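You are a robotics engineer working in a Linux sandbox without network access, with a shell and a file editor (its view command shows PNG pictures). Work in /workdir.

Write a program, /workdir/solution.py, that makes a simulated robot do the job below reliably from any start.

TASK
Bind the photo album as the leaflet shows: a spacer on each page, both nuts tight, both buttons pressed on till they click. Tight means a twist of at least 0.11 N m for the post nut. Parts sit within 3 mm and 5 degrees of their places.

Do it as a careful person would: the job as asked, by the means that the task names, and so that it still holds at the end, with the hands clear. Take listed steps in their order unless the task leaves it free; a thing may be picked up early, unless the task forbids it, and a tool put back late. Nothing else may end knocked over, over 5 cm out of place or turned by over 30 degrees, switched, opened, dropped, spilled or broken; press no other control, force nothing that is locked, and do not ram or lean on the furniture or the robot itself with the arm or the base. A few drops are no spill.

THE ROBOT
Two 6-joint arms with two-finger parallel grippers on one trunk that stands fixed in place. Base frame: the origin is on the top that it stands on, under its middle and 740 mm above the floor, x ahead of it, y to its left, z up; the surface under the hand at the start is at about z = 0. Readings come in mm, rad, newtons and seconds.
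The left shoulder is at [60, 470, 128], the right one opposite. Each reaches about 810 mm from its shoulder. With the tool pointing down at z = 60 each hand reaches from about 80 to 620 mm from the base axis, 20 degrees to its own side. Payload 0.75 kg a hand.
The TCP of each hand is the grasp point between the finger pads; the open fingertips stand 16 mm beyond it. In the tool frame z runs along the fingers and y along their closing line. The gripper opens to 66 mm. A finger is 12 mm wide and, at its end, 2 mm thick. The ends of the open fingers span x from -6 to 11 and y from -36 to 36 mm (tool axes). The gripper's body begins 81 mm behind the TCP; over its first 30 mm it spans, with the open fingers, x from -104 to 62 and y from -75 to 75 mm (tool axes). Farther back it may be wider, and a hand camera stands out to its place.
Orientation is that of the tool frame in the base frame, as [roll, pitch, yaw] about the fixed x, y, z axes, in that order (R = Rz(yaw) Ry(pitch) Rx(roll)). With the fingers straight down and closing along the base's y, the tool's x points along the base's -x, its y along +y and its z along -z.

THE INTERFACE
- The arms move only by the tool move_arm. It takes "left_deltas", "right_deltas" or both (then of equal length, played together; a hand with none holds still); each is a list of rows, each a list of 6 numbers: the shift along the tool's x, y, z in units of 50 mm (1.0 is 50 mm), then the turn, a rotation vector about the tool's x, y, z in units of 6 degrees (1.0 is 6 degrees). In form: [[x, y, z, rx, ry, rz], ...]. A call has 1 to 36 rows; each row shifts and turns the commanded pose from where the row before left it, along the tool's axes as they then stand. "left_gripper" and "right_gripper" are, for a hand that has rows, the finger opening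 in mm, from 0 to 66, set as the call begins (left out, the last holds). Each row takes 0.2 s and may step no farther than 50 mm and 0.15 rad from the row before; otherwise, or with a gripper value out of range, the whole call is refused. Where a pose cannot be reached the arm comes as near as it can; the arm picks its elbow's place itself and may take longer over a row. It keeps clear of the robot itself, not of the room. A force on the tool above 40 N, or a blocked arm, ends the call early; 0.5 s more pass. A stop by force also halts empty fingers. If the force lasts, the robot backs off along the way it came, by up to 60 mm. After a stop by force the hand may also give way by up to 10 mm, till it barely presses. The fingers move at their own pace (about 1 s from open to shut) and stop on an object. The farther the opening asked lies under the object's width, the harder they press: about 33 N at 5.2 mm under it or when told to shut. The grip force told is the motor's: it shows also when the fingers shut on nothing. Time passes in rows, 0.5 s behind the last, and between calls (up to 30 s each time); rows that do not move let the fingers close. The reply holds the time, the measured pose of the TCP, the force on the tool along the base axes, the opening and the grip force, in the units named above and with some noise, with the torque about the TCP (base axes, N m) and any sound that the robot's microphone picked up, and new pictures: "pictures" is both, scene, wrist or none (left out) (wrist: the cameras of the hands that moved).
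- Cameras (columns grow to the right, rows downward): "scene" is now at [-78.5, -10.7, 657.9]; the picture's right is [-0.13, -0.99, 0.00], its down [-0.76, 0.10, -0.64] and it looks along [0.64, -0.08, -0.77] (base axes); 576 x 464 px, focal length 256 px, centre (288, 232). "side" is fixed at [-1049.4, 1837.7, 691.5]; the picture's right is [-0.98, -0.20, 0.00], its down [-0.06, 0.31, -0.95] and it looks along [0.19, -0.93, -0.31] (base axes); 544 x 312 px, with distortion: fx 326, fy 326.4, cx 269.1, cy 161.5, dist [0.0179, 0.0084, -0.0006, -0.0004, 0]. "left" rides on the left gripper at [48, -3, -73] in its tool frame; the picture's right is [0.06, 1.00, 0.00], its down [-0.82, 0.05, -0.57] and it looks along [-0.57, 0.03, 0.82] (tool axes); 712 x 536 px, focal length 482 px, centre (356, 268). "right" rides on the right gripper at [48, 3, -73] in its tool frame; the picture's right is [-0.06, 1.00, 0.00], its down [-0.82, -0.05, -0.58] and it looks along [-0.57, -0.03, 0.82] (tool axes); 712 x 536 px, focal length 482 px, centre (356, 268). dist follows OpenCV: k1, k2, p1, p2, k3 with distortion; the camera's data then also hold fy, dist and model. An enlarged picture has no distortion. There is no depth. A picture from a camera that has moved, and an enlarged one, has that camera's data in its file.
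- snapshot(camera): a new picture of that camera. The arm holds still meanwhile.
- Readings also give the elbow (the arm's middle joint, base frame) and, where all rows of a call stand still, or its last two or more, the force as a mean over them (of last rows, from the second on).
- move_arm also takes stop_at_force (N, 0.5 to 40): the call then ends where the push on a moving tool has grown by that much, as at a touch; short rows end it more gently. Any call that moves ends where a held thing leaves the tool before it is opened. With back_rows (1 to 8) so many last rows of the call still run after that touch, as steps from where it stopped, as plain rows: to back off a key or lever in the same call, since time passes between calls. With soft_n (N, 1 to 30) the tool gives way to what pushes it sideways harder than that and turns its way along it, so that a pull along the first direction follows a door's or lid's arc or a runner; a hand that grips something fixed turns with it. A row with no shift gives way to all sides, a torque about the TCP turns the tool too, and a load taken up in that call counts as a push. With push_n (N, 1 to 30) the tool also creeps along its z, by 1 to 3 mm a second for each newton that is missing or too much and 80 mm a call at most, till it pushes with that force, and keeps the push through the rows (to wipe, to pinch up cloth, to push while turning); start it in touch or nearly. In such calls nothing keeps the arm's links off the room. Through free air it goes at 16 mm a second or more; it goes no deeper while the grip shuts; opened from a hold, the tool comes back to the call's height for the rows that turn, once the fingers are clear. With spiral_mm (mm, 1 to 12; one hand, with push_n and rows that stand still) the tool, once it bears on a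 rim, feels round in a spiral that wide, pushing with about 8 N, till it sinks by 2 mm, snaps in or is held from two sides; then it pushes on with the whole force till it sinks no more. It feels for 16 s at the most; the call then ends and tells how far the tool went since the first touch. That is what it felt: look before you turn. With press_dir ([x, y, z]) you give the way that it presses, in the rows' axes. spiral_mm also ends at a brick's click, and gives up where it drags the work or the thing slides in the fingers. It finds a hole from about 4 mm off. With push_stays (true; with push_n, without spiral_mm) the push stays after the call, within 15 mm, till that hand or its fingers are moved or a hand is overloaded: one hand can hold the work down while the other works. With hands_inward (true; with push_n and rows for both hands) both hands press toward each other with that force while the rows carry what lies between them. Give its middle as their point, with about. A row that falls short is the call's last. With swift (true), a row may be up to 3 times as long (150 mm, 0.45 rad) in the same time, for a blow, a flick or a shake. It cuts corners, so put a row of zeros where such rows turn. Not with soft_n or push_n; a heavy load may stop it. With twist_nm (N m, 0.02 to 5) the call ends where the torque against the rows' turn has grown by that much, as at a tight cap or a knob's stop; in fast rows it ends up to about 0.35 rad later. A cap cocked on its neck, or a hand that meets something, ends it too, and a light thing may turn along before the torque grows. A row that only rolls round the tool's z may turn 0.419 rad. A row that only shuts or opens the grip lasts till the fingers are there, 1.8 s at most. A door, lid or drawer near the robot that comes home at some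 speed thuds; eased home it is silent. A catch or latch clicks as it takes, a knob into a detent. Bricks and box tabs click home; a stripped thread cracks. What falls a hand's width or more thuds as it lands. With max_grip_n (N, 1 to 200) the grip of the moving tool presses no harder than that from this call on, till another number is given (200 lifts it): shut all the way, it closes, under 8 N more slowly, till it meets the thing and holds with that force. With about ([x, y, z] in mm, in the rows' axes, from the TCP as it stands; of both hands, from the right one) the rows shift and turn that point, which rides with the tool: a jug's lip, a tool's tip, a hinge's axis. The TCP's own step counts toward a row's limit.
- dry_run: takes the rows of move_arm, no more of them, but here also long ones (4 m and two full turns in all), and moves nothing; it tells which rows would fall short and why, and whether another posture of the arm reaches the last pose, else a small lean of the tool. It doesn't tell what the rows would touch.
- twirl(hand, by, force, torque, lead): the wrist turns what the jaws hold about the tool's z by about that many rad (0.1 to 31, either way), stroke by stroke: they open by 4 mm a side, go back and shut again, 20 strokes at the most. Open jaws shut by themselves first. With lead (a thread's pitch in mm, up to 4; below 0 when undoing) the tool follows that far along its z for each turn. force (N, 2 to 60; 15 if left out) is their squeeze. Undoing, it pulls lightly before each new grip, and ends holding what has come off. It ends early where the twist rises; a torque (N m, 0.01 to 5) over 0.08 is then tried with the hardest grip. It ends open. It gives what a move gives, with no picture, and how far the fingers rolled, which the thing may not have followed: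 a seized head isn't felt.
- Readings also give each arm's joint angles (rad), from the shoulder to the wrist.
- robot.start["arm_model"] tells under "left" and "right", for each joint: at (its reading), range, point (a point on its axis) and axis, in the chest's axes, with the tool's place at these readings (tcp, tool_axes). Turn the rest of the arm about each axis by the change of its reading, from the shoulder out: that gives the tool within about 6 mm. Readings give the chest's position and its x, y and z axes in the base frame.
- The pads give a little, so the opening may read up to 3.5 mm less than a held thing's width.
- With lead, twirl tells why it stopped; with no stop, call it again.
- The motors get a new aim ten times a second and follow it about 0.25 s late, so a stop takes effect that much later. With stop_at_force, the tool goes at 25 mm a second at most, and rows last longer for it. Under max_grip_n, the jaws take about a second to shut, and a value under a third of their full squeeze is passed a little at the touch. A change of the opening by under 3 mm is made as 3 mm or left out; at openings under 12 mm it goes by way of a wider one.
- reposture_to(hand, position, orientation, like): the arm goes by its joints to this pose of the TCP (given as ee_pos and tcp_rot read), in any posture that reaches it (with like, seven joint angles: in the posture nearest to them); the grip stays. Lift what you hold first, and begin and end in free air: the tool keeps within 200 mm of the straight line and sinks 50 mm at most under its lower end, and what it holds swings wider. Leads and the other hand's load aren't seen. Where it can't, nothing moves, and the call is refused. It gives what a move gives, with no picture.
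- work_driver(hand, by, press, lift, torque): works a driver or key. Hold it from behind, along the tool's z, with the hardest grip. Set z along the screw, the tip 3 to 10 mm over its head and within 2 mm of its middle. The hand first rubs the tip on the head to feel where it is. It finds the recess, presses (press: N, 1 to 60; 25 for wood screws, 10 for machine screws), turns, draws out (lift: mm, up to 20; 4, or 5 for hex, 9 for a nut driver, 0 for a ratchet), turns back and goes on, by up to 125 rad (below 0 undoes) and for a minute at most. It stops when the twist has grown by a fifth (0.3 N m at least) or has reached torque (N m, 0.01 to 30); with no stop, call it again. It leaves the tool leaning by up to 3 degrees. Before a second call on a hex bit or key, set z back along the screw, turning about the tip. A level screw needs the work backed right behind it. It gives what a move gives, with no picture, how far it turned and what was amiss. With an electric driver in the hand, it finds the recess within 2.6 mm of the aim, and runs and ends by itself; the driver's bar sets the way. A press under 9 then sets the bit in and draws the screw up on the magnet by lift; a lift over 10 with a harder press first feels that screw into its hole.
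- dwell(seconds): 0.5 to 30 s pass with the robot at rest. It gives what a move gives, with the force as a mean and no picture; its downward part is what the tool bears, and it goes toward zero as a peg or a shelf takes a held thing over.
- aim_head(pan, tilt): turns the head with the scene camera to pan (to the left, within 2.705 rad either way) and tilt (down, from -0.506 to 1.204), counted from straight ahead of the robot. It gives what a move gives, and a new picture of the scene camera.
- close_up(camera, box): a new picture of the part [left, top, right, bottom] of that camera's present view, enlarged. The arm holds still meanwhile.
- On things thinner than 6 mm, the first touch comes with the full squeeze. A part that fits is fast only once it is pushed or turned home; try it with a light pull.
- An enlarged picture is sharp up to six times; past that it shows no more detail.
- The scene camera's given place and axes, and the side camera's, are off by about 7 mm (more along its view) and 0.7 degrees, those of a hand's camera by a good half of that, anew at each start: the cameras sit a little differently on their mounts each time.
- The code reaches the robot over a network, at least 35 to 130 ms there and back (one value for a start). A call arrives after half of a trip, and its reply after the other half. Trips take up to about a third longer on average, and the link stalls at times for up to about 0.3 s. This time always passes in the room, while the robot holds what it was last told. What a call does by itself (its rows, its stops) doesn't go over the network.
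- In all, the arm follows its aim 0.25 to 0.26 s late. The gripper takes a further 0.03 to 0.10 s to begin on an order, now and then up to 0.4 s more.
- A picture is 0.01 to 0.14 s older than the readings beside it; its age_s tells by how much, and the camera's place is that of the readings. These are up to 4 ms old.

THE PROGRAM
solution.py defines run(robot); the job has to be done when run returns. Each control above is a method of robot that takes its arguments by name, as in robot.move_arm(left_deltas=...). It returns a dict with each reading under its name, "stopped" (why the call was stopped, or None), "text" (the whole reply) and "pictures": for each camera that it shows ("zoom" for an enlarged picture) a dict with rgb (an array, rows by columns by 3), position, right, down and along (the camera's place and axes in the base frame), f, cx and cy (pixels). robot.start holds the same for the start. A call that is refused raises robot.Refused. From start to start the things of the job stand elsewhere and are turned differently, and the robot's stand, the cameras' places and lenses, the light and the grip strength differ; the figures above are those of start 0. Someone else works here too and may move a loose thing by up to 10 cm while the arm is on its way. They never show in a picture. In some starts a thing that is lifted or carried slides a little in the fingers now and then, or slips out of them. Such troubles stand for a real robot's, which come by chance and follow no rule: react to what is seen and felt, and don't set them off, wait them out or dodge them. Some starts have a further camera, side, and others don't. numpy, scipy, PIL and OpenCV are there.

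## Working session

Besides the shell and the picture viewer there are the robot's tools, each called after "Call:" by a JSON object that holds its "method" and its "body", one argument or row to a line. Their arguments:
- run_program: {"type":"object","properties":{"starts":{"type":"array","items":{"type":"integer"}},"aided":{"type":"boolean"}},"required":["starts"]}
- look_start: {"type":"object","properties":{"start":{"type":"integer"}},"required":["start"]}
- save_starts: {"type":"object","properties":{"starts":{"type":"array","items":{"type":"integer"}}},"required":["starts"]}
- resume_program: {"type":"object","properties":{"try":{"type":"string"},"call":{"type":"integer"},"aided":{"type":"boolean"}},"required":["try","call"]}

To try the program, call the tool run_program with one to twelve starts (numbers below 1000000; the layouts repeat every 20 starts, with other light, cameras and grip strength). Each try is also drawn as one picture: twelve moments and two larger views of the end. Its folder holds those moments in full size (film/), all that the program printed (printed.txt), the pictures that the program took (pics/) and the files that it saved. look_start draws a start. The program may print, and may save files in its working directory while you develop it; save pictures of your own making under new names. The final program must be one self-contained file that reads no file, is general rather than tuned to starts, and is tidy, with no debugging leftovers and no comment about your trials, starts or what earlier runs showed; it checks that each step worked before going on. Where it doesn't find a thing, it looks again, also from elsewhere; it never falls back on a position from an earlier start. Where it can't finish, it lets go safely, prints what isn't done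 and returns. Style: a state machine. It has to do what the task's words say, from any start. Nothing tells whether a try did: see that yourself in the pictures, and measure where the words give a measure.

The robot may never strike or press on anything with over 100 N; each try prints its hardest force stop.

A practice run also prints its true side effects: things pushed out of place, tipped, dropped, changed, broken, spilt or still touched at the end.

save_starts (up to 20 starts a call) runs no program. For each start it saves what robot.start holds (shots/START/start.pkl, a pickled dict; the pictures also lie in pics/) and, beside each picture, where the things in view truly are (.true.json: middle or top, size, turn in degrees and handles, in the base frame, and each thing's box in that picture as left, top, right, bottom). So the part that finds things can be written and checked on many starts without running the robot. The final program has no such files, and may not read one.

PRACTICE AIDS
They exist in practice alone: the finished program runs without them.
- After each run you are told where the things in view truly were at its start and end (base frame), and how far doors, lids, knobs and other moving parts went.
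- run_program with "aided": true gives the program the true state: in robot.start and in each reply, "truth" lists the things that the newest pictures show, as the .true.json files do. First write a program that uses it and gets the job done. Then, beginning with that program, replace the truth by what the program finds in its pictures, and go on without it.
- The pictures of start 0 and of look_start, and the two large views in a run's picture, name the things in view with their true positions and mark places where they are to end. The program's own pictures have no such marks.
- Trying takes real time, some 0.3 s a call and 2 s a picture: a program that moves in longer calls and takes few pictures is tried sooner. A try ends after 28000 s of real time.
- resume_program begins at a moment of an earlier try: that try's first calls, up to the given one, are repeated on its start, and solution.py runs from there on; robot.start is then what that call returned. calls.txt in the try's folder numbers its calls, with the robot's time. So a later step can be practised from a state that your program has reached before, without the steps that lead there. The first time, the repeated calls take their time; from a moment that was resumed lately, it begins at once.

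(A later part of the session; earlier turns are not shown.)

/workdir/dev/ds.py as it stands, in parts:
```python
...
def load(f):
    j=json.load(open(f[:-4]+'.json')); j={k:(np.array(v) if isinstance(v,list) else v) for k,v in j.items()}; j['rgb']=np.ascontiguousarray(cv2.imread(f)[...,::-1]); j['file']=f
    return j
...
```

Call:
{"method": "run_program", "body": {
  "starts": [22,24,27,29,30,32,35,38,6,0,28,33],
  "aided": true
}}

```text
start 22: the program ran to its end; ended at 1184 s after 707 calls; force stops 0; side effects: none; picture: runs/025_start22/film.png
truly, at the start (base frame, mm): album page middle [356.0, -271.0, 19.0], turned -87.0 degrees; spacer strip middle [412.0, 363.0, 18.0], turned -1.0 degrees; album page middle [273.0, 196.0, 19.0], turned -91.0 degrees; spacer strip middle [411.0, 333.0, 18.0], turned -1.0 degrees; album page middle [453.0, 192.0, 19.0], turned -91.0 degrees; spacer strip middle [410.0, 303.0, 18.0], turned -1.0 degrees; album page middle [266.0, -275.0, 19.0], turned -87.0 degrees; spacer strip middle [406.0, -384.0, 18.0], turned 3.0 degrees; album page middle [363.0, 194.0, 19.0], turned -91.0 degrees; spacer strip middle [408.0, -426.0, 18.0], turned 3.0 degrees; front cover middle [446.0, -266.0, 21.0], turned -87.0 degrees; post nut middle [298.0, 344.0, 14.0], turned -91.0 degrees; post nut middle [211.0, 342.0, 7.0], turned -84.0 degrees; snap button middle [296.0, -413.0, 13.0], turned -87.0 degrees; snap button middle [132.0, -256.0, 6.0], turned 1.0 degrees; back cover middle [375.0, -30.0, 39.0], turned -90.0 degrees
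truly, at the end (base frame, mm): album page middle [375.0, -30.0, 24.0], turned -90.0 degrees; spacer strip middle [398.0, -30.0, 25.0], turned -90.0 degrees; album page middle [376.0, -30.0, 29.0], turned -90.0 degrees; spacer strip middle [398.0, -30.0, 30.0], turned -90.0 degrees; album page middle [375.0, -29.0, 34.0], turned -90.0 degrees; spacer strip middle [398.0, -30.0, 35.0], turned -90.0 degrees; album page middle [376.0, -30.0, 39.0], turned -90.0 degrees; spacer strip middle [397.0, -30.0, 40.0], turned 90.0 degrees; album page middle [376.0, -29.0, 44.0], turned -90.0 degrees; spacer strip middle [398.0, -30.0, 45.0], turned 90.0 degrees; front cover middle [376.0, -31.0, 51.0], turned -90.0 degrees; post nut middle [398.0, 30.0, 57.0], turned 150.0 degrees; post nut middle [398.0, -90.0, 57.0], turned -171.0 degrees; snap button middle [365.0, 27.0, 56.0], turned 56.0 degrees; snap button middle [365.0, -89.0, 56.0], turned -89.0 degrees; right page board middle [358.0, -318.0, 8.0], turned -87.0 degrees
The album is bound.

start 24: the program ran to its end; ended at 1241 s after 717 calls; force stops 0; side effects: none; picture: runs/025_start24/film.png
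truly, at the start (base frame, mm): album page middle [365.0, -256.0, 19.0], turned -92.0 degrees; spacer strip middle [412.0, 385.0, 18.0], turned 0.0 degrees; album page middle [276.0, 216.0, 19.0], turned -90.0 degrees; spacer strip middle [412.0, 355.0, 18.0], turned 0.0 degrees; album page middle [456.0, 215.0, 19.0], turned -90.0 degrees; spacer strip middle [412.0, 325.0, 18.0], turned 0.0 degrees; album page middle [275.0, -253.0, 19.0], turned -92.0 degrees; spacer strip middle [406.0, -373.0, 18.0], turned -2.0 degrees; album page middle [366.0, 215.0, 19.0], turned -90.0 degrees; spacer strip middle [405.0, -415.0, 18.0], turned -2.0 degrees; front cover middle [455.0, -259.0, 21.0], turned -92.0 degrees; post nut middle [299.0, 363.0, 14.0], turned -90.0 degrees; post nut middle [238.0, 400.0, 14.0], turned 38.0 degrees; snap button middle [294.0, -394.0, 13.0], turned -92.0 degrees; snap button middle [153.0, -308.0, 6.0], turned -175.0 degrees; left page board middle [366.0, 263.0, 8.0], turned -90.0 degrees
truly, at the end (base frame, mm): album page middle [376.0, -30.0, 24.0], turned -90.0 degrees; spacer strip middle [398.0, -30.0, 25.0], turned -90.0 degrees; album page middle [376.0, -30.0, 29.0], turned -90.0 degrees; spacer strip middle [398.0, -30.0, 30.0], turned -90.0 degrees; album page middle [375.0, -30.0, 34.0], turned -90.0 degrees; spacer strip middle [398.0, -29.0, 35.0], turned -90.0 degrees; album page middle [376.0, -30.0, 39.0], turned -90.0 degrees; spacer strip middle [397.0, -30.0, 45.0], turned 90.0 degrees; album page middle [376.0, -30.0, 44.0], turned -90.0 degrees; spacer strip middle [397.0, -30.0, 40.0], turned 90.0 degrees; front cover middle [376.0, -30.0, 51.0], turned -90.0 degrees; post nut middle [398.0, 30.0, 57.0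], turned 164.0 degrees; post nut middle [398.0, -90.0, 57.0], turned -20.0 degrees; snap button middle [365.0, 28.0, 56.0], turned 46.0 degrees; snap button middle [365.0, -88.0, 56.0], turned 127.0 degrees; right page board middle [363.0, -304.0, 8.0], turned -92.0 degrees
the red button, pick: it is no longer there
The album is bound.

start 27: the program ran to its end; ended at 1314 s after 833 calls; force stops 0; side effects: none; picture: runs/025_start27/film.png
truly, at the start (base frame, mm): album page middle [360.0, -282.0, 19.0], turned -90.0 degrees; spacer strip middle [407.0, 369.0, 18.0], turned 1.0 degrees; album page middle [276.0, 196.0, 19.0], turned -89.0 degrees; spacer strip middle [408.0, 339.0, 18.0], turned 1.0 degrees; album page middle [456.0, 200.0, 19.0], turned -89.0 degrees; spacer strip middle [409.0, 309.0, 18.0], turned 1.0 degrees; album page middle [270.0, -282.0, 19.0], turned -90.0 degrees; spacer strip middle [405.0, -398.0, 18.0], turned 0.0 degrees; album page middle [366.0, 198.0, 19.0], turned -89.0 degrees; spacer strip middle [405.0, -440.0, 18.0], turned 0.0 degrees; front cover middle [450.0, -282.0, 21.0], turned -90.0 degrees; post nut middle [295.0, 344.0, 14.0], turned -89.0 degrees; post nut middle [160.0, 230.0, 7.0], turned -76.0 degrees; snap button middle [294.0, -422.0, 13.0], turned -90.0 degrees; snap button middle [179.0, -365.0, 6.0], turned 100.0 degrees; right page board middle [360.0, -330.0, 8.0], turned -90.0 degrees
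truly, at the end (base frame, mm): album page middle [375.0, -30.0, 24.0], turned -90.0 degrees; spacer strip middle [397.0, -30.0, 25.0], turned -90.0 degrees; album page middle [375.0, -29.0, 29.0], turned -90.0 degrees; spacer strip middle [397.0, -29.0, 30.0], turned -90.0 degrees; album page middle [375.0, -29.0, 34.0], turned -90.0 degrees; spacer strip middle [397.0, -30.0, 35.0], turned -90.0 degrees; album page middle [375.0, -30.0, 39.0], turned -90.0 degrees; spacer strip middle [397.0, -29.0, 40.0], turned 90.0 degrees; album page middle [376.0, -29.0, 44.0], turned -90.0 degrees; spacer strip middle [397.0, -29.0, 45.0], turned 90.0 degrees; front cover middle [375.0, -30.0, 51.0], turned -90.0 degrees; post nut middle [398.0, 31.0, 57.0], turned 167.0 degrees; post nut middle [397.0, -89.0, 57.0], turned -138.0 degrees; snap button middle [364.0, 28.0, 56.0], turned 58.0 degrees; snap button middle [364.0, -88.0, 56.0], turned 54.0 degrees; right page board middle [360.0, -330.0, 8.0], turned -90.0 degrees
the spacer on the green page, thread: it is not seen in the fingers
the right nut, pick: it is no longer there
The album is bound.

start 29: the program ran to its end; ended at 1223 s after 742 calls; force stops 0; side effects: none; picture: runs/025_start29/film.png
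truly, at the start (base frame, mm): album page middle [360.0, -282.0, 19.0], turned -90.0 degrees; spacer strip middle [413.0, 402.0, 18.0], turned -2.0 degrees; album page middle [273.0, 236.0, 19.0], turned -92.0 degrees; spacer strip middle [412.0, 372.0, 18.0], turned -2.0 degrees; album page middle [453.0, 231.0, 19.0], turned -92.0 degrees; spacer strip middle [411.0, 342.0, 18.0], turned -2.0 degrees; album page middle [270.0, -282.0, 19.0], turned -90.0 degrees; spacer strip middle [405.0, -398.0, 18.0], turned 0.0 degrees; album page middle [363.0, 234.0, 19.0], turned -92.0 degrees; spacer strip middle [405.0, -440.0, 18.0], turned 0.0 degrees; front cover middle [450.0, -282.0, 21.0], turned -90.0 degrees; post nut middle [298.0, 350.0, 14.0], turned 138.0 degrees; post nut middle [123.0, 307.0, 7.0], turned 36.0 degrees; snap button middle [294.0, -422.0, 13.0], turned -90.0 degrees; snap button middle [201.0, -196.0, 6.0], turned -5.0 degrees; back cover middle [375.0, -30.0, 39.0], turned -90.0 degrees
truly, at the end (base frame, mm): album page middle [375.0, -30.0, 24.0], turned -90.0 degrees; spacer strip middle [397.0, -29.0, 25.0], turned -90.0 degrees; album page middle [376.0, -30.0, 29.0], turned -90.0 degrees; spacer strip middle [397.0, -29.0, 40.0], turned -90.0 degrees; album page middle [376.0, -30.0, 34.0], turned -90.0 degrees; spacer strip middle [397.0, -29.0, 45.0], turned -90.0 degrees; album page middle [376.0, -30.0, 39.0], turned -90.0 degrees; spacer strip middle [398.0, -30.0, 35.0], turned 90.0 degrees; album page middle [376.0, -29.0, 44.0], turned -90.0 degrees; spacer strip middle [397.0, -30.0, 30.0], turned 90.0 degrees; front cover middle [375.0, -30.0, 51.0], turned -90.0 degrees; post nut middle [398.0, 31.0, 57.0], turned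 38.0 degrees; post nut middle [398.0, -89.0, 57.0], turned -7.0 degrees; snap button middle [364.0, 28.0, 56.0], turned 61.0 degrees; snap button middle [365.0, -88.0, 56.0], turned -32.0 degrees; right page board middle [360.0, -330.0, 8.0], turned -90.0 degrees
The album is bound.

start 30: the program ran to its end; ended at 1208 s after 720 calls; force stops 0; side effects: none; picture: runs/025_start30/film.png
truly, at the start (base frame, mm): album page middle [360.0, -252.0, 19.0], turned -88.0 degrees; spacer strip middle [408.0, 412.0, 18.0], turned 0.0 degrees; album page middle [274.0, 241.0, 19.0], turned -90.0 degrees; spacer strip middle [408.0, 382.0, 18.0], turned 0.0 degrees; album page middle [454.0, 242.0, 19.0], turned -90.0 degrees; spacer strip middle [408.0, 352.0, 18.0], turned 0.0 degrees; album page middle [270.0, -255.0, 19.0], turned -88.0 degrees; spacer strip middle [408.0, -367.0, 18.0], turned 2.0 degrees; album page middle [364.0, 242.0, 19.0], turned -90.0 degrees; spacer strip middle [409.0, -409.0, 18.0], turned 2.0 degrees; front cover middle [450.0, -250.0, 21.0], turned -88.0 degrees; post nut middle [295.0, 389.0, 14.0], turned -90.0 degrees; post nut middle [290.0, 425.0, 14.0], turned 146.0 degrees; snap button middle [298.0, -394.0, 13.0], turned -88.0 degrees; snap button middle [55.0, -287.0, 6.0], turned 64.0 degrees; right page board middle [361.0, -300.0, 8.0], turned -88.0 degrees
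truly, at the end (base frame, mm): album page middle [375.0, 21.0, 24.0], turned -90.0 degrees; spacer strip middle [397.0, 21.0, 35.0], turned -90.0 degrees; album page middle [375.0, 21.0, 29.0], turned -90.0 degrees; spacer strip middle [397.0, 21.0, 25.0], turned -90.0 degrees; album page middle [375.0, 21.0, 34.0], turned -90.0 degrees; spacer strip middle [397.0, 21.0, 30.0], turned -90.0 degrees; album page middle [375.0, 21.0, 39.0], turned -90.0 degrees; spacer strip middle [398.0, 21.0, 40.0], turned 90.0 degrees; album page middle [376.0, 21.0, 44.0], turned -90.0 degrees; spacer strip middle [398.0, 21.0, 45.0], turned 90.0 degrees; front cover middle [376.0, 21.0, 51.0], turned -90.0 degrees; post nut middle [398.0, 81.0, 57.0], turned 168.0 degrees; post nut middle [398.0, -39.0, 57.0], turned 133.0 degrees; snap button middle [365.0, 79.0, 56.0], turned 50.0 degrees; snap button middle [365.0, -37.0, 56.0], turned -31.0 degrees; right page board middle [361.0, -300.0, 8.0], turned -88.0 degrees
The album is bound.

start 32: the program ran to its end; ended at 1182 s after 674 calls; force stops 0; side effects: none; picture: runs/025_start32/film.png
truly, at the start (base frame, mm): album page middle [360.0, -282.0, 19.0], turned -90.0 degrees; spacer strip middle [410.0, 374.0, 18.0], turned -3.0 degrees; album page middle [267.0, 211.0, 19.0], turned -93.0 degrees; spacer strip middle [409.0, 344.0, 18.0], turned -3.0 degrees; album page middle [447.0, 202.0, 19.0], turned -93.0 degrees; spacer strip middle [407.0, 314.0, 18.0], turned -3.0 degrees; album page middle [270.0, -282.0, 19.0], turned -90.0 degrees; spacer strip middle [405.0, -398.0, 18.0], turned 0.0 degrees; album page middle [357.0, 207.0, 19.0], turned -93.0 degrees; spacer strip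 middle [405.0, -440.0, 18.0], turned 0.0 degrees; front cover middle [450.0, -282.0, 21.0], turned -90.0 degrees; post nut middle [296.0, 358.0, 14.0], turned -93.0 degrees; post nut middle [224.0, 336.0, 14.0], turned -51.0 degrees; snap button middle [312.0, -479.0, 6.0], turned -26.0 degrees; snap button middle [120.0, -223.0, 6.0], turned -178.0 degrees; back cover middle [375.0, -30.0, 39.0], turned -90.0 degrees
truly, at the end (base frame, mm): album page middle [376.0, -29.0, 24.0], turned -90.0 degrees; spacer strip middle [397.0, -30.0, 35.0], turned -90.0 degrees; album page middle [375.0, -29.0, 29.0], turned -90.0 degrees; spacer strip middle [398.0, -29.0, 40.0], turned -90.0 degrees; album page middle [375.0, -30.0, 34.0], turned -90.0 degrees; spacer strip middle [398.0, -29.0, 45.0], turned -90.0 degrees; album page middle [376.0, -29.0, 39.0], turned -90.0 degrees; spacer strip middle [398.0, -29.0, 25.0], turned 90.0 degrees; album page middle [376.0, -29.0, 44.0], turned -90.0 degrees; spacer strip middle [397.0, -30.0, 30.0], turned 90.0 degrees; front cover middle [376.0, -29.0, 51.0], turned -90.0 degrees; post nut middle [398.0, 30.0, 57.0], turned 159.0 degrees; post nut middle [398.0, -90.0, 57.0], turned 167.0 degrees; snap button middle [364.0, 28.0, 56.0], turned 46.0 degrees; snap button middle [365.0, -88.0, 56.0], turned 50.0 degrees; right page board middle [360.0, -330.0, 8.0], turned -90.0 degrees
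The album is bound.

start 35: the program ran to its end; ended at 1183 s after 716 calls; force stops 0; side effects: none; picture: runs/025_start35/film.png
truly, at the start (base frame, mm): album page middle [334.0, -309.0, 19.0], turned -98.0 degrees; spacer strip middle [413.0, 395.0, 18.0], turned 0.0 degrees; album page middle [278.0, 225.0, 19.0], turned -90.0 degrees; spacer strip middle [413.0, 365.0, 18.0], turned 0.0 degrees; album page middle [458.0, 225.0, 19.0], turned -90.0 degrees; spacer strip middle [413.0, 335.0, 18.0], turned 0.0 degrees; album page middle [245.0, -297.0, 19.0], turned -98.0 degrees; spacer strip middle [363.0, -430.0, 18.0], turned -8.0 degrees; album page middle [368.0, 225.0, 19.0], turned -90.0 degrees; spacer strip middle [358.0, -471.0, 18.0], turned -8.0 degrees; front cover middle [424.0, -321.0, 21.0], turned -98.0 degrees; post nut middle [300.0, 373.0, 14.0], turned -90.0 degrees; post nut middle [117.0, 207.0, 7.0], turned 150.0 degrees; snap button middle [477.0, -354.0, 9.0], turned -106.0 degrees; snap button middle [238.0, -480.0, 13.0], turned 30.0 degrees; back cover middle [375.0, -30.0, 39.0], turned -90.0 degrees
truly, at the end (base frame, mm): album page middle [375.0, -30.0, 24.0], turned -90.0 degrees; spacer strip middle [398.0, -29.0, 30.0], turned -90.0 degrees; album page middle [376.0, -30.0, 29.0], turned -90.0 degrees; spacer strip middle [397.0, -30.0, 25.0], turned -90.0 degrees; album page middle [376.0, -30.0, 34.0], turned -90.0 degrees; spacer strip middle [398.0, -29.0, 35.0], turned -90.0 degrees; album page middle [376.0, -30.0, 39.0], turned -90.0 degrees; spacer strip middle [397.0, -30.0, 45.0], turned 90.0 degrees; album page middle [376.0, -30.0, 44.0], turned -90.0 degrees; spacer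 strip middle [398.0, -29.0, 40.0], turned 91.0 degrees; front cover middle [376.0, -30.0, 51.0], turned -90.0 degrees; post nut middle [398.0, 30.0, 57.0], turned 157.0 degrees; post nut middle [398.0, -90.0, 57.0], turned 100.0 degrees; snap button middle [364.0, 28.0, 56.0], turned 63.0 degrees; snap button middle [365.0, -88.0, 56.0], turned 118.0 degrees; right page board middle [328.0, -356.0, 8.0], turned -98.0 degrees
The album is bound.

start 38: the program ran to its end; ended at 921 s after 549 calls; force stops 0; side effects: none; picture: runs/025_start38/film.png
truly, at the start (base frame, mm): album page middle [360.0, -282.0, 19.0], turned -90.0 degrees; spacer strip middle [405.0, 392.0, 18.0], turned 0.0 degrees; album page middle [270.0, 222.0, 19.0], turned -90.0 degrees; spacer strip middle [405.0, 362.0, 18.0], turned 0.0 degrees; album page middle [450.0, 222.0, 19.0], turned -90.0 degrees; spacer strip middle [405.0, 332.0, 18.0], turned 0.0 degrees; album page middle [270.0, -282.0, 19.0], turned -90.0 degrees; spacer strip middle [405.0, -398.0, 18.0], turned 0.0 degrees; album page middle [360.0, 222.0, 19.0], turned -90.0 degrees; spacer strip middle [405.0, -440.0, 18.0], turned 0.0 degrees; front cover middle [450.0, -282.0, 21.0], turned -90.0 degrees; post nut middle [292.0, 370.0, 14.0], turned -90.0 degrees; post nut middle [173.0, 207.0, 7.0], turned -127.0 degrees; snap button middle [335.0, -479.0, 6.0], turned -57.0 degrees; snap button middle [165.0, -231.0, 6.0], turned -178.0 degrees; back cover middle [375.0, -30.0, 39.0], turned -90.0 degrees
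truly, at the end (base frame, mm): album page middle [375.0, -31.0, 24.0], turned -90.0 degrees; spacer strip middle [397.0, -31.0, 25.0], turned -90.0 degrees; album page middle [376.0, -31.0, 29.0], turned -90.0 degrees; spacer strip middle [397.0, -31.0, 30.0], turned -90.0 degrees; album page middle [375.0, -31.0, 34.0], turned -90.0 degrees; spacer strip middle [397.0, -30.0, 45.0], turned -90.0 degrees; album page middle [375.0, -31.0, 39.0], turned -90.0 degrees; spacer strip middle [397.0, -31.0, 35.0], turned 90.0 degrees; album page middle [375.0, -30.0, 44.0], turned -90.0 degrees; spacer strip middle [397.0, -30.0, 40.0], turned 90.0 degrees; front cover middle [375.0, -31.0, 51.0], turned -89.0 degrees; post nut middle [397.0, 30.0, 57.0], turned -140.0 degrees; post nut middle [173.0, 207.0, 7.0], turned -127.0 degrees; snap button middle [335.0, -479.0, 6.0], turned -57.0 degrees; snap button middle [165.0, -231.0, 6.0], turned -178.0 degrees; right page board middle [360.0, -330.0, 8.0], turned -90.0 degrees
the left nut, pick: it is no longer there
the left nut, tighten: it does not get tight
the left nut, tighten: it does not get tight
the left nut, tighten: it does not get tight
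the left nut, tighten: it does not get tight
the left nut, tighten: it does not get tight
Not done: the left nut, the right nut, the red button, the yellow button.

start 6: the program ran to its end; ended at 1153 s after 752 calls; force stops 0; side effects: none; picture: runs/025_start6/film.png
truly, at the start (base frame, mm): album page middle [305.0, -258.0, 19.0], turned -86.0 degrees; spacer strip middle [355.0, 442.0, 18.0], turned 0.0 degrees; album page middle [220.0, 272.0, 19.0], turned -90.0 degrees; spacer strip middle [355.0, 412.0, 18.0], turned 0.0 degrees; album page middle [400.0, 272.0, 19.0], turned -90.0 degrees; spacer strip middle [355.0, 382.0, 18.0], turned 0.0 degrees; album page middle [215.0, -264.0, 19.0], turned -86.0 degrees; spacer strip middle [357.0, -371.0, 18.0], turned 4.0 degrees; album page middle [310.0, 272.0, 19.0], turned -90.0 degrees; spacer strip middle [360.0, -413.0, 18.0], turned 4.0 degrees; front cover middle [395.0, -253.0, 21.0], turned -86.0 degrees; post nut middle [243.0, 443.0, 14.0], turned 73.0 degrees; post nut middle [158.0, 366.0, 7.0], turned 56.0 degrees; snap button middle [248.0, -402.0, 13.0], turned -86.0 degrees; snap button middle [108.0, -173.0, 6.0], turned 85.0 degrees; back cover middle [325.0, 20.0, 39.0], turned -90.0 degrees
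truly, at the end (base frame, mm): album page middle [326.0, 20.0, 24.0], turned -90.0 degrees; spacer strip middle [348.0, 21.0, 35.0], turned -90.0 degrees; album page middle [326.0, 21.0, 29.0], turned -90.0 degrees; spacer strip middle [348.0, 20.0, 30.0], turned -91.0 degrees; album page middle [326.0, 21.0, 34.0], turned -90.0 degrees; spacer strip middle [348.0, 20.0, 25.0], turned -90.0 degrees; album page middle [326.0, 21.0, 39.0], turned -90.0 degrees; spacer strip middle [348.0, 21.0, 45.0], turned 90.0 degrees; album page middle [326.0, 20.0, 44.0], turned -90.0 degrees; spacer strip middle [347.0, 20.0, 40.0], turned 90.0 degrees; front cover middle [326.0, 20.0, 51.0], turned -90.0 degrees; post nut middle [348.0, 80.0, 57.0], turned -140.0 degrees; post nut middle [348.0, -40.0, 57.0], turned -6.0 degrees; snap button middle [315.0, 78.0, 56.0], turned 46.0 degrees; snap button middle [315.0, -38.0, 56.0], turned 4.0 degrees; left page board middle [313.0, 319.0, 8.0], turned -90.0 degrees
the right nut, pick: the fingers do not come down beside it
The album is bound.

start 0: the program ran to its end; ended at 1164 s after 671 calls; force stops 0; side effects: none; picture: runs/025_start0/film.png
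truly, at the start (base frame, mm): album page middle [352.0, -279.0, 19.0], turned -89.0 degrees; spacer strip middle [405.0, 392.0, 18.0], turned 0.0 degrees; album page middle [270.0, 222.0, 19.0], turned -90.0 degrees; spacer strip middle [405.0, 362.0, 18.0], turned 0.0 degrees; album page middle [450.0, 222.0, 19.0], turned -90.0 degrees; spacer strip middle [405.0, 332.0, 18.0], turned 0.0 degrees; album page middle [262.0, -280.0, 19.0], turned -89.0 degrees; spacer strip middle [398.0, -395.0, 18.0], turned 1.0 degrees; album page middle [360.0, 222.0, 19.0], turned -90.0 degrees; spacer strip middle [399.0, -437.0, 18.0], turned 1.0 degrees; front cover middle [442.0, -278.0, 21.0], turned -89.0 degrees; post nut middle [292.0, 370.0, 14.0], turned -90.0 degrees; post nut middle [163.0, 148.0, 7.0], turned -20.0 degrees; snap button middle [305.0, -477.0, 6.0], turned -11.0 degrees; snap button middle [174.0, -208.0, 6.0], turned -5.0 degrees; back cover middle [375.0, -30.0, 39.0], turned -90.0 degrees
truly, at the end (base frame, mm): album page middle [376.0, -31.0, 24.0], turned -90.0 degrees; spacer strip middle [397.0, -30.0, 25.0], turned -90.0 degrees; album page middle [376.0, -30.0, 29.0], turned -90.0 degrees; spacer strip middle [397.0, -30.0, 35.0], turned -90.0 degrees; album page middle [376.0, -30.0, 34.0], turned -90.0 degrees; spacer strip middle [397.0, -30.0, 40.0], turned -90.0 degrees; album page middle [375.0, -30.0, 39.0], turned -90.0 degrees; spacer strip middle [398.0, -30.0, 30.0], turned 90.0 degrees; album page middle [376.0, -29.0, 44.0], turned -90.0 degrees; spacer strip middle [398.0, -30.0, 45.0], turned 90.0 degrees; front cover middle [376.0, -31.0, 51.0], turned -90.0 degrees; post nut middle [398.0, 30.0, 57.0], turned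 165.0 degrees; post nut middle [398.0, -90.0, 57.0], turned -62.0 degrees; snap button middle [365.0, 27.0, 56.0], turned -127.0 degrees; snap button middle [365.0, -89.0, 56.0], turned -71.0 degrees; right page board middle [353.0, -327.0, 8.0], turned -89.0 degrees
The album is bound.

start 28: the program ran to its end; ended at 1120 s after 671 calls; force stops 0; side effects: none; picture: runs/025_start28/film.png
truly, at the start (base frame, mm): album page middle [350.0, -235.0, 19.0], turned -87.0 degrees; spacer strip middle [405.0, 433.0, 18.0], turned 1.0 degrees; album page middle [274.0, 260.0, 19.0], turned -89.0 degrees; spacer strip middle [406.0, 403.0, 18.0], turned 1.0 degrees; album page middle [454.0, 264.0, 19.0], turned -89.0 degrees; spacer strip middle [407.0, 373.0, 18.0], turned 1.0 degrees; album page middle [260.0, -239.0, 19.0], turned -87.0 degrees; spacer strip middle [401.0, -348.0, 18.0], turned 3.0 degrees; album page middle [364.0, 262.0, 19.0], turned -89.0 degrees; spacer strip middle [403.0, -390.0, 18.0], turned 3.0 degrees; front cover middle [440.0, -230.0, 21.0], turned -87.0 degrees; post nut middle [293.0, 409.0, 14.0], turned -89.0 degrees; post nut middle [216.0, 279.0, 9.0], turned 17.0 degrees; snap button middle [290.0, -433.0, 10.0], turned 106.0 degrees; snap button middle [52.0, -165.0, 6.0], turned 67.0 degrees; back cover middle [375.0, 20.0, 39.0], turned -90.0 degrees
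truly, at the end (base frame, mm): album page middle [376.0, 20.0, 24.0], turned -90.0 degrees; spacer strip middle [398.0, 20.0, 35.0], turned -90.0 degrees; album page middle [376.0, 20.0, 29.0], turned -90.0 degrees; spacer strip middle [398.0, 20.0, 25.0], turned -90.0 degrees; album page middle [375.0, 20.0, 34.0], turned -90.0 degrees; spacer strip middle [397.0, 20.0, 30.0], turned -90.0 degrees; album page middle [376.0, 20.0, 39.0], turned -90.0 degrees; spacer strip middle [398.0, 21.0, 45.0], turned 90.0 degrees; album page middle [376.0, 20.0, 44.0], turned -90.0 degrees; spacer strip middle [398.0, 20.0, 40.0], turned 90.0 degrees; front cover middle [376.0, 20.0, 51.0], turned -90.0 degrees; post nut middle [398.0, 80.0, 57.0], turned 158.0 degrees; post nut middle [398.0, -40.0, 57.0], turned -102.0 degrees; snap button middle [365.0, 78.0, 56.0], turned 173.0 degrees; snap button middle [365.0, -38.0, 56.0], turned -23.0 degrees; right page board middle [352.0, -283.0, 8.0], turned -87.0 degrees
The album is bound.

start 33: the program ran to its end; ended at 1119 s after 685 calls; force stops 0; side effects: none; picture: runs/025_start33/film.png
truly, at the start (base frame, mm): album page middle [350.0, -254.0, 19.0], turned -91.0 degrees; spacer strip middle [410.0, 385.0, 18.0], turned 0.0 degrees; album page middle [276.0, 214.0, 19.0], turned -90.0 degrees; spacer strip middle [410.0, 355.0, 18.0], turned 0.0 degrees; album page middle [456.0, 215.0, 19.0], turned -90.0 degrees; spacer strip middle [410.0, 325.0, 18.0], turned 0.0 degrees; album page middle [260.0, -253.0, 19.0], turned -91.0 degrees; spacer strip middle [393.0, -371.0, 18.0], turned -1.0 degrees; album page middle [366.0, 214.0, 19.0], turned -90.0 degrees; spacer strip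 middle [392.0, -413.0, 18.0], turned -1.0 degrees; front cover middle [440.0, -256.0, 21.0], turned -91.0 degrees; post nut middle [297.0, 362.0, 14.0], turned -90.0 degrees; post nut middle [216.0, 276.0, 8.0], turned -85.0 degrees; snap button middle [392.0, -478.0, 6.0], turned -62.0 degrees; snap button middle [115.0, -254.0, 6.0], turned 108.0 degrees; back cover middle [375.0, -30.0, 39.0], turned -90.0 degrees
truly, at the end (base frame, mm): album page middle [376.0, -30.0, 24.0], turned -90.0 degrees; spacer strip middle [397.0, -30.0, 25.0], turned -90.0 degrees; album page middle [376.0, -29.0, 29.0], turned -89.0 degrees; spacer strip middle [398.0, -29.0, 30.0], turned -90.0 degrees; album page middle [376.0, -30.0, 34.0], turned -90.0 degrees; spacer strip middle [398.0, -29.0, 35.0], turned -90.0 degrees; album page middle [376.0, -29.0, 39.0], turned -90.0 degrees; spacer strip middle [398.0, -30.0, 45.0], turned 90.0 degrees; album page middle [376.0, -29.0, 44.0], turned -90.0 degrees; spacer strip middle [397.0, -29.0, 40.0], turned 90.0 degrees; front cover middle [376.0, -30.0, 51.0], turned -90.0 degrees; post nut middle [398.0, 30.0, 57.0], turned 163.0 degrees; post nut middle [398.0, -90.0, 57.0], turned 169.0 degrees; snap button middle [365.0, 28.0, 56.0], turned 96.0 degrees; snap button middle [365.0, -88.0, 56.0], turned 34.0 degrees; right page board middle [349.0, -302.0, 8.0], turned -91.0 degrees
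the spacer on the orange page, pick: it has left the fingers
the spacer on the purple page, pick: it has left the fingers
The album is bound.
```

```bash
cd /workdir && cat > dev/c2.py <<'E'
import re,glob,sys
for d in sorted(glob.glob('runs/%s_start*'%sys.argv[1])):
    out=[]
    for l in open(d+'/dbg.txt'):
        if '== THREAD the' in l and 'nut' in l: out.append('\n   ')
        m=re.search(r'turned (\S+) (\S+) \[\S+ \S+ (\S+)\] (\S+) (\S+)',l)
        if m: out.append(('%s' %m[3]) if float(m[1])<-2.6 else '<%s@%s:%s>'%(m[2],m[1],m[3]))
        if ' twist ' in l: out.append('T'+l.split()[2])
    print(d[9:],' '.join(out))
E
python3 dev/c2.py 025; grep -n "" runs/025_start38/dbg.txt | grep -v "sink\|rise" | sed -n '/LOCATE the left nut/,$p' | cut -c1-190 | head -120
```

```text
start0 
    0.12 0.14 0.12 0.11 0.09 0.11 -0.29 <0.17@2.74:-0.18> T0.17 
    0.13 0.09 0.08 0.1 0.16 0.1 <0.11@-2.33:-0.26> <0.17@2.54:-0.2> T0.17
start22 
    0.09 0.08 0.06 0.12 0.07 0.06 0.29 <0.11@2.69:-0.21> <0.17@2.1:0.21> T0.12 <0.17@2.09:0.19> T0.11 <0.15@2.09:0.27> T0.19 
    0.08 0.07 0.11 0.14 0.1 0.16 -0.19 <0.17@2.28:-0.2> T0.17
start24 
    0.07 0.08 0.06 0.09 0.12 0.08 <0.11@-2.33:-0.2> <0.17@2.7:-0.18> T0.17 
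    0.09 0.09 0.09 0.14 0.07 0.1 <0.11@-2.37:-0.21> <0.17@2.47:-0.19> T0.17
start27 
    0.08 0.13 0.09 0.13 0.09 0.11 -0.13 <0.17@2.1:0.25> T0.14 <0.17@2.72:-0.2> T0.17 
    0.1 0.1 0.09 0.07 0.08 0.08 0.23 <0.11@2.13:-0.2> <0.17@2.11:0.23> T0.14 <0.17@2.1:0.23> T0.14 <0.15@2.74:-0.18> T0.15
start28 
    0.06 0.1 0.08 0.03 0.09 0.03 <0.11@-2.37:-0.18> <0.17@2.6:-0.17> T0.17 
    0.08 0.09 0.1 0.12 0.11 0.08 <0.11@-2.45:-0.2> <0.17@2.58:-0.24> T0.17
start29 
    0.07 0.1 0.11 0.06 0.11 0.11 <0.11@-2.29:-0.19> <0.17@2.09:0.29> T0.18 
    0.12 0.09 0.08 0.13 0.11 0.08 <0.11@-2.57:-0.23> <0.17@2.72:-0.18> T0.17
start30 
    0.09 0.05 0.09 0.04 0.07 0.04 -0.13 <0.17@2.08:0.23> T0.16 
    0.09 0.11 0.09 0.08 0.1 0.12 -0.15 <0.17@2.1:0.24> T0.14 <0.17@2.1:0.23> T0.13 <0.15@2.08:0.26> T0.16
start32 
    0.08 0.04 0.05 0.07 0.1 0.08 <0.11@-2.33:-0.23> <0.17@2.61:-0.21> T0.17 
    0.09 0.08 0.08 0.07 0.09 0.05 <0.11@-2.5:-0.24> <0.17@2.1:0.24> T0.16
start33 
    0.09 0.08 0.06 0.09 0.05 0.11 -0.26 <0.17@2.71:-0.2> T0.17 
    0.14 0.1 0.11 0.07 0.14 0.11 0.01 <0.17@2.72:-0.29> T0.17
start35 
    0.08 0.17 0.15 0.12 0.13 0.12 <0.11@-2.33:-0.22> <0.17@2.1:0.31> T0.19 
    0.05 0.06 0.1 0.09 <0.11@-1.56:-0.13> <0.17@2.1:0.06> T-0.03 0.09 0.23 <0.11@2.38:-0.25> <0.17@2.16:-0.12> T0.17
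start38 
    0.09 0.1 0.11 0.05 0.11 0.08 <0.11@-2.43:-0.19> <0.17@2.09:0.21> T0.11 <0.17@2.1:0.19> T0.09 <0.15@2.1:0.23> T0.13 <0.15@2.1:0.22> T0.12 <0.14@2.11:0.2> T0.1 <0.14@2.1:0.2> T0.1 <0.11@2.67:-0.21> <0.11@2.18:-0.13> <0.11@2.17:-0.18> <0.11@2.18:-0.16>
start6 
    0.08 0.07 0.14 0.08 0.07 0.11 <0.11@-2.39:-0.23> <0.17@2.17:-0.16> T0.17 
    0.05 0.07 0.08 0.11 0.08 0.09 <0.11@-2.38:-0.24> <0.17@2.64:-0.2> T0.17
390:[334] == LOCATE the left nut clock 549.3
391:[338]   outline [288.87 373.92  21.66] 2.77 False
392:[338] examine the left nut [290. 375.  15.] -> 0.88 161 0.94 yellow [288.87 373.92  21.66] 2.77 -0.17
393:[338] == PICK the left nut clock 563.5
394:[339]   reply dry_run {'every row is in reach': ''}
395:[339] grasp [0.05 0.05 0.04 0.04 0.03 0.02 0.02 0.01 0.01 0.   0.01 0.01 0.02 0.02 0.03 0.04 0.04 0.05 0.05 0.42 0.41 0.4  0.4  0.39 0.4  0.4  0.41 0.42 0.6  0.59 0.59 0.58 0.58 0.58 0.5
396: 0.8  0.8  0.81] 9 [157.24   0.  ]
397:[341] last look 0.0 0 [-0.  0.  0.  0.  0. -0.]
398:[341] SETBACK it is no longer there
399:[341] == RECOVER the left nut clock 570.9
402:[342] == LOCATE the left nut clock 572.7
403:[346]   outline [0. 0. 0.] 0.0 False
404:[346] examine the left nut [288.87 373.92  21.66] -> 0.0 0 0.0 None [0. 0. 0.] 0.0 0.0
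405:[352]   outline [248.58 330.87  21.34] 0.66 False
406:[352] examine the left nut [249.87 330.92  15.  ] -> 0.91 165 0.98 yellow [248.58 330.87  21.34] 0.66 0.02
407:[352] == PICK the left nut clock 595.3
408:[353]   reply dry_run {'every row is in reach': ''}
409:[353] grasp [0.05 0.05 0.04 0.04 0.03 0.02 0.02 0.01 0.31 0.3  0.31 0.31 0.32 0.02 0.03 0.04 0.04 0.05 0.05 0.42 0.41 0.4  0.4  0.39 0.4  0.4  0.41 0.42 0.6  0.59 0.59 0.58 0.58 0.58 0.5
410: 0.8  0.8  0.81] 7 [109.23   0.  ]
411:[355] last look 0.85 52 [ 0.63 -0.01 -1.13  0.8   0.44  0.  ]
417:[360] down [ 0.08 -0.17 -1.  ] [1.9 0.4 2.1]
418:[361] shut 18.8 16.4 [-0.13  0.33 -1.3 ]
421:[363] == THREAD the left nut clock 607.5
422:[365] held 0.91 43 0.81 [-0.86 -0.06 -2.32 -0.   -0.   -0.  ] 18.8 16.7
423:[365] album 0.98 80 0.92 [ 0.29  0.37 -0.46  0.01 -0.15  0.28]
424:[367] held 0.74 35 0.5 [ 0.11  0.04  0.17 -0.   -0.   -0.  ] 18.8 16.4
431:[374] held 0.79 37 0.75 [ 0.01  0.06  0.1  -0.    0.   -0.  ] 18.8 17.1
432:[374]   holes [ 0.22  0.11 -4.54] [ True] [ 1.9 -2.5  1.9]
433:[374] == RUN_DOWN the left nut clock 619.9
441:[382]   regrip [-0.21  0.4  -1.03] 0.75 [ 7.1 -9.1  0.6]
442:[384]   turned -2.74 0.11 [-0.09, -0.05, 0.09] 18.8 25.3 [  1.26   0.59 -10.12]
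450:[392]   regrip [ 0.74 -0.7   1.28] 0.39 [ 1.8 -1.5  3. ]
451:[394]   turned -2.74 0.11 [-0.05, -0.13, 0.1] 18.6 25.0 [  0.15   1.05 -10.82]
461:[403]   regrip [ 0.53 -0.17  1.02] 0.5 [ 4.4 -6.8  1.7]
462:[405]   turned -2.74 0.11 [-0.08, -0.08, 0.11] 18.6 25.1 [  1.86   0.12 -10.19]
469:[412]   regrip [-0.79  1.53 -1.44] 1.12 [-6.6  8.9 -0.8]
470:[414]   turned -2.73 0.11 [-0.04, -0.14, 0.05] 18.6 24.7 [ 1.68  0.28 -9.88]
479:[422]   regrip [-0.92  0.33 -0.97] 0.77 [ 6.3 -7.   0.8]
480:[424]   turned -2.74 0.11 [-0.12, -0.04, 0.11] 18.6 25.3 [  0.69   0.35 -11.86]
487:[431]   regrip [ 0.42 -0.27  0.21] 0.52 [ 1.5 -2.6  1.8]
488:[433]   turned -2.74 0.11 [0.14, 0.11, 0.08] 18.6 25.2 [  1.41   0.21 -10.06]
494:[439]   regrip [ 0.72 -0.12  0.95] 0.08 [ 2.2 -2.2  1.4]
495:[441]   reply move_arm {'stopped': 'stopped in row 19 (left hand): the torque grew by the amount asked; the commanded pose is now the measured one', 'stopped in row 19 (left hand)': 'the
496:[441]   turned -2.43 0.11 [-0.07, -0.09, -0.19] 18.8 25.3 [-0.33  1.   -9.44]
497:[441] == TIGHTEN the left nut clock 743.3
506:[450]   regrip [ 0.69 -0.52  1.27] 0.07 [ 4.8 -6.4  1.7]
507:[452]   turned 2.09 0.17 [0.27, 0.25, 0.21] 18.6 25.1 [ 0.04 -3.15 -8.27]
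508:[452]   twist 0.11 0.17 0.1
509:[452] == TIGHTEN the left nut clock 761.6
516:[459]   regrip [-0.39  1.48 -0.63] 0.67 [-3.1  5.2  0.2]
517:[461]   turned 2.1 0.17 [0.02, 0.08, 0.19] 18.8 24.9 [  0.64  -0.81 -11.78]
518:[461]   twist 0.09 0.17 0.1
519:[461] == TIGHTEN the left nut clock 776.4
527:[469]   regrip [-0.05  0.44 -1.12] 0.25 [ 6.4 -7.8  0.7]
528:[471]   turned 2.1 0.15 [0.17, 0.13, 0.23] 18.8 25.2 [  0.7   -1.46 -10.53]
529:[471]   twist 0.13 0.15 0.1
530:[471] == TIGHTEN the left nut clock 791.3
536:[477]   regrip [-0.96 -0.82  1.44] 0.34 [ 2.9 -5.2  1.7]
537:[479]   turned 2.1 0.15 [0.14, 0.09, 0.22] 18.8 25.0 [ 0.3  -1.   -9.28]
538:[479]   twist 0.12 0.15 0.1
539:[479] == TIGHTEN the left nut clock 804.4
547:[487]   regrip [ 0.45  0.45 -1.61] 0.6 [ 1.4 -1.   2.4]
548:[489]   turned 2.11 0.14 [0.06, 0.06, 0.2] 18.6 24.5 [  0.35  -0.2  -10.43]
549:[489]   twist 0.1 0.14 0.1
550:[489] == TIGHTEN the left nut clock 818.5
557:[496]   regrip [-0.14  0.16  1.19] 0.27 [ 7.3 -7.9 -0.1]
558:[498]   turned 2.1 0.14 [0.13, 0.07, 0.2] 18.6 25.2 [ 0.7  -0.94 -9.69]
559:[498]   twist 0.1 0.14 0.1
560:[498] == TIGHTEN the left nut clock 833.7
561:[498] SETBACK it does not get tight
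562:[498] == RECOVER the left nut clock 833.7
565:[499] == CHECK the left nut clock 835.6
566:[500] seat 0.78 49 0.94 yellow [-0.52  1.09 -0.73 -0.1  -0.15  0.  ]
567:[500] == RUN_DOWN the left nut clock 841.7
575:[508]   regrip [ 0.5   0.39 -2.38] 0.36 [ 1.8 -1.3  2.3]
576:[510]   reply move_arm {'stopped': 'stopped in row 3 (left hand): the torque grew by the amount asked; the commanded pose is now the measured one', 'stopped in row 3 (left hand)': 'the t
577:[510]   turned 2.67 0.11 [-0.03, -0.07, -0.21] 18.8 25.0 [  0.98   2.01 -10.33]
578:[510] == TIGHTEN the left nut clock 853.6
579:[510] SETBACK it does not get tight
580:[510] == RECOVER the left nut clock 853.6
583:[511] == CHECK the left nut clock 855.4
584:[512] seat 0.81 51 1.0 yellow [-0.93  1.25  0.    0.06  0.22 -0.  ]
585:[512] == RUN_DOWN the left nut clock 862.5
593:[520]   regrip [ 0.22  0.55 -3.13] 0.23 [ 0.2 -0.5  1.5]
594:[522]   reply move_arm {'stopped': 'stopped in row 3 (left hand): the torque grew by the amount asked; the commanded pose is now the measured one', 'stopped in row 3 (left hand)': 'the t
595:[522]   turned 2.18 0.11 [-0.16, -0.04, -0.13] 18.8 24.9 [  0.97   1.8  -12.05]
596:[522] == TIGHTEN the left nut clock 874.6
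597:[522] SETBACK it does not get tight
598:[522] == RECOVER the left nut clock 874.6
601:[523] == CHECK the left nut clock 876.5
602:[524] seat 0.79 50 0.94 yellow [-0.54  0.62 -0.62 -0.4  -0.11 -0.  ]
603:[524] == RUN_DOWN the left nut clock 882.7
611:[532]   regrip [-0.21  1.   -2.48] 0.36 [-4.9  6.4 -0.3]
612:[534]   reply move_arm {'stopped': 'stopped in row 3 (left hand): the torque grew by the amount asked; the commanded pose is now the measured one', 'stopped in row 3 (left hand)': 'the t
613:[534]   turned 2.17 0.11 [-0.05, -0.14, -0.18] 18.8 24.8 [  0.85  -0.01 -11.77]
614:[534] == TIGHTEN the left nut clock 895.0
615:[534] SETBACK it does not get tight
616:[534] == RECOVER the left nut clock 895.0
620:[536] == CHECK the left nut clock 897.5
621:[537] seat 0.79 50 0.94 yellow [ 0.02  0.67 -1.08 -0.4  -0.27  0.  ]
622:[537] == RUN_DOWN the left nut clock 903.8
629:[544]   regrip [-0.88  0.69  1.44] 0.22 [-1.7  0.5  1.6]
630:[546]   reply move_arm {'stopped': 'stopped in row 3 (left hand): the torque grew by the amount asked; the commanded pose is now the measured one', 'stopped in row 3 (left hand)': 'the t
631:[546]   turned 2.18 0.11 [-0.13, 0.0, -0.16] 18.8 24.8 [ 0.84  1.96 -6.61]
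632:[546] == TIGHTEN the left nut clock 915.1
633:[546] SETBACK it does not get tight
634:[546] == RECOVER the left nut clock 915.1
638:[548] == CHECK the left nut clock 917.6
639:[548] == FINISH the left nut clock 917.6
```

```bash
cd /workdir && cat > dev/c3.py <<'E'
import re,glob,sys,pickle,numpy as np
def nut(r,side):
    T=[t for t in (r.get('truth') or []) if 'nut' in t['name'] and 50<t['centre'][2]<70 and t['centre'][0]>320]
    T=[t for t in T if (t['centre'][1]>0)==(side=='left')]
    return T[0] if T else None
for run in sys.argv[1:]:
  for d in sorted(glob.glob('runs/%s_start*'%run)):
    C=pickle.load(open(d+'/calls.pkl','rb')); tot={}; out={}; sq={}
    for i,(n,k,r) in enumerate(C):
        if 'twist_nm' in k:
            h='left' if 'left_deltas' in k else 'right'
            a,b=nut(C[i-1][2],h),nut(r,h)
            if a is None or b is None: out.setdefault(h,[]).append('?'); continue
            roll=-np.degrees(r[h+'_joint angles'][6]-C[i-1][2][h+'_joint angles'][6])*(1 if h=='left' else -1)
            if h not in tot: tot[h]=[0,a['yaw']]
            pre=(tot[h][1]-a['yaw']+180)%360-180
            dy=(a['yaw']-b['yaw']); dy=dy+360*round((roll-dy)/360) if roll>250 and not r['stopped'] else (dy+30)%360-30
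            tot[h][0]+=pre+dy; tot[h][1]=b['yaw']; sq[h]=r[h+'_gripper_force']
            if tot[h][0]>2000: out.setdefault(h,[]).append('%s%d(%d/%d)%s'%('F' if k['twist_nm']<.12 else 's',tot[h][0],dy,roll,'*' if r['stopped'] else ':%.2f'%r[h+'_wrist_torque'][2]))
    for h in out: print(d[5:],h[0],sq.get(h),' '.join(out[h]))
E
python3 dev/c3.py 024 025
```

```text
024_start0 l 33.3 F2189(299/304)* s2208(20/29)*
024_start0 r 33.5 F2201(310/314)* s2207(6/7)*
024_start1 l 33.6 F2199(299/299)* s2206(7/11)*
024_start1 r 32.5 F2204(306/315):0.23 F2213(9/8)* s2216(3/39):0.19 F2216(0/17)* s2219(3/23)*
024_start11 l 32.7 F2201(310/315)* s2206(5/26)*
024_start11 r 33.3 F2204(309/315):0.32 F2216(12/37)* s2217(1/13)*
024_start13 l 33.1 F2187(288/287)* s2194(7/39):0.29 F2205(11/5)* s2208(3/39):0.26 F2210(2/9)* s2210(0/3)*
024_start13 r 33.3 F2205(309/311)* s2206(2/6)*
024_start14 l 32.8 F2203(304/307)* s2206(3/3)*
024_start14 r 33.4 F2197(305/310)* s2204(7/23)*
024_start16 l 32.8 F2066(317/315):0.11 F2192(126/126)* s2211(19/39):0.30 F2212(1/37)* s2216(4/39):0.36 F2215(0/13)* s2218(3/39):0.36 F2218(1/37)* s2217(0/2)*
024_start16 r 33.2 F2198(297/304)* s2204(6/6)*
024_start17 l 33.1 F2191(293/296)* s2206(16/39):0.21 F2209(3/8)* s2211(2/25)*
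024_start17 r 33.0 F2193(296/297)* s2202(9/39):0.29 F2195(-7/7)* s2201(6/39):0.24 F2190(-11/6)* s2199(10/40):0.24 F2193(-7/7)* s2194(1/14)*
024_start19 l 26.4 F2202(300/308)* s2205(3/39):0.24 F2192(-13/6)* s2200(9/39):0.30 F2210(10/108)* F2218(8/8)* s2219(1/13)*
024_start19 r 26.9 F2202(303/306)* s2205(3/39):0.25 F2209(4/91)* s2210(1/6)*
024_start3 l 32.9 F2189(291/294)* s2198(9/10)*
024_start3 r 33.2 F2207(306/312)* s2209(2/3)*
024_start5 l 32.6 F2202(299/306)* s2205(3/39):0.30 F2205(0/35)* s2207(2/39):0.29 F2211(4/102)* s2212(1/39):0.22 F2212(0/125)* s2213(2/39):0.19 F2200(-13/4)* s2200(1/13)*
024_start5 r 31.7 F2196(297/302)* s2199(4/39):0.26 F2211(12/188)* s2212(1/11)*
024_start6 l 33.3 F2200(304/308)* s2205(5/39):0.25 F2215(11/5)* s2217(3/39):0.24 F2217(0/11)* s2217(0/3)*
024_start8 l 33.1 F2202(298/298)* s2203(1/15)*
024_start8 r 33.3 F2205(308/312)* s2211(6/39):0.29 F2215(4/5)* s2216(1/14)*
025_start0 l 33.1 F2208(307/313)* s2210(3/2)*
025_start0 r 33.3 F2191(291/292)* s2205(13/14)*
025_start22 l 31.2 F2200(303/316):0.29 F2208(8/5)* s2210(2/39):0.21 s2213(3/39):0.19 s2215(2/39):0.27
025_start22 r 30.8 F2196(309/314)* s2205(9/29)*
025_start24 l 33.2 F2197(296/292)* s2201(5/5)*
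025_start24 r 32.8 F2191(294/295)* s2206(16/17)*
025_start27 l 26.7 F2204(305/314)* s2206(3/39):0.25 s2206(0/3)*
025_start27 r 27.3 F2205(303/316):0.23 F2206(0/37)* s2209(3/39):0.23 s2211(2/39):0.23 s2211(0/2)*
025_start28 l 32.4 F2188(293/296)* s2199(11/11)*
025_start28 r 33.1 F2196(296/299)* s2204(8/11)*
025_start29 l 29.5 F2187(288/290)* s2199(12/40):0.29
025_start29 r 30.8 F2198(302/306)* s2203(5/4)*
025_start30 l 25.8 F2190(290/310)* s2193(3/39):0.23
025_start30 r 25.1 F2195(301/309)* s2197(2/39):0.24 s2198(1/39):0.23 s2200(2/39):0.26
025_start32 l 33.5 F2193(292/293)* s2202(9/10)*
025_start32 r 32.8 F2202(300/302)* s2215(13/39):0.24
025_start33 l 32.3 F2202(299/313)* s2203(1/4)*
025_start33 r 33.1 F2201(307/315)* s2203(2/4)*
025_start35 l 33.6 F2189(293/292)* s2205(16/39):0.31
025_start35 r 33.4 F2186(317/316):0.23 F2211(25/23)* s2215(4/35)*
025_start38 l 24.8 F2194(292/298)* s2200(6/39):0.21 s2202(3/39):0.19 s2204(2/39):0.23 s2205(2/39):0.22 s2207(2/39):0.20 s2209(3/39):0.20 F2195(-13/7)* F2198(4/35)* F2199(1/35)* F2200(1/35)*
025_start6 l 33.2 F2196(294/295)* s2200(4/35)*
025_start6 r 32.9 F2193(293/295)* s2201(8/9)*
```

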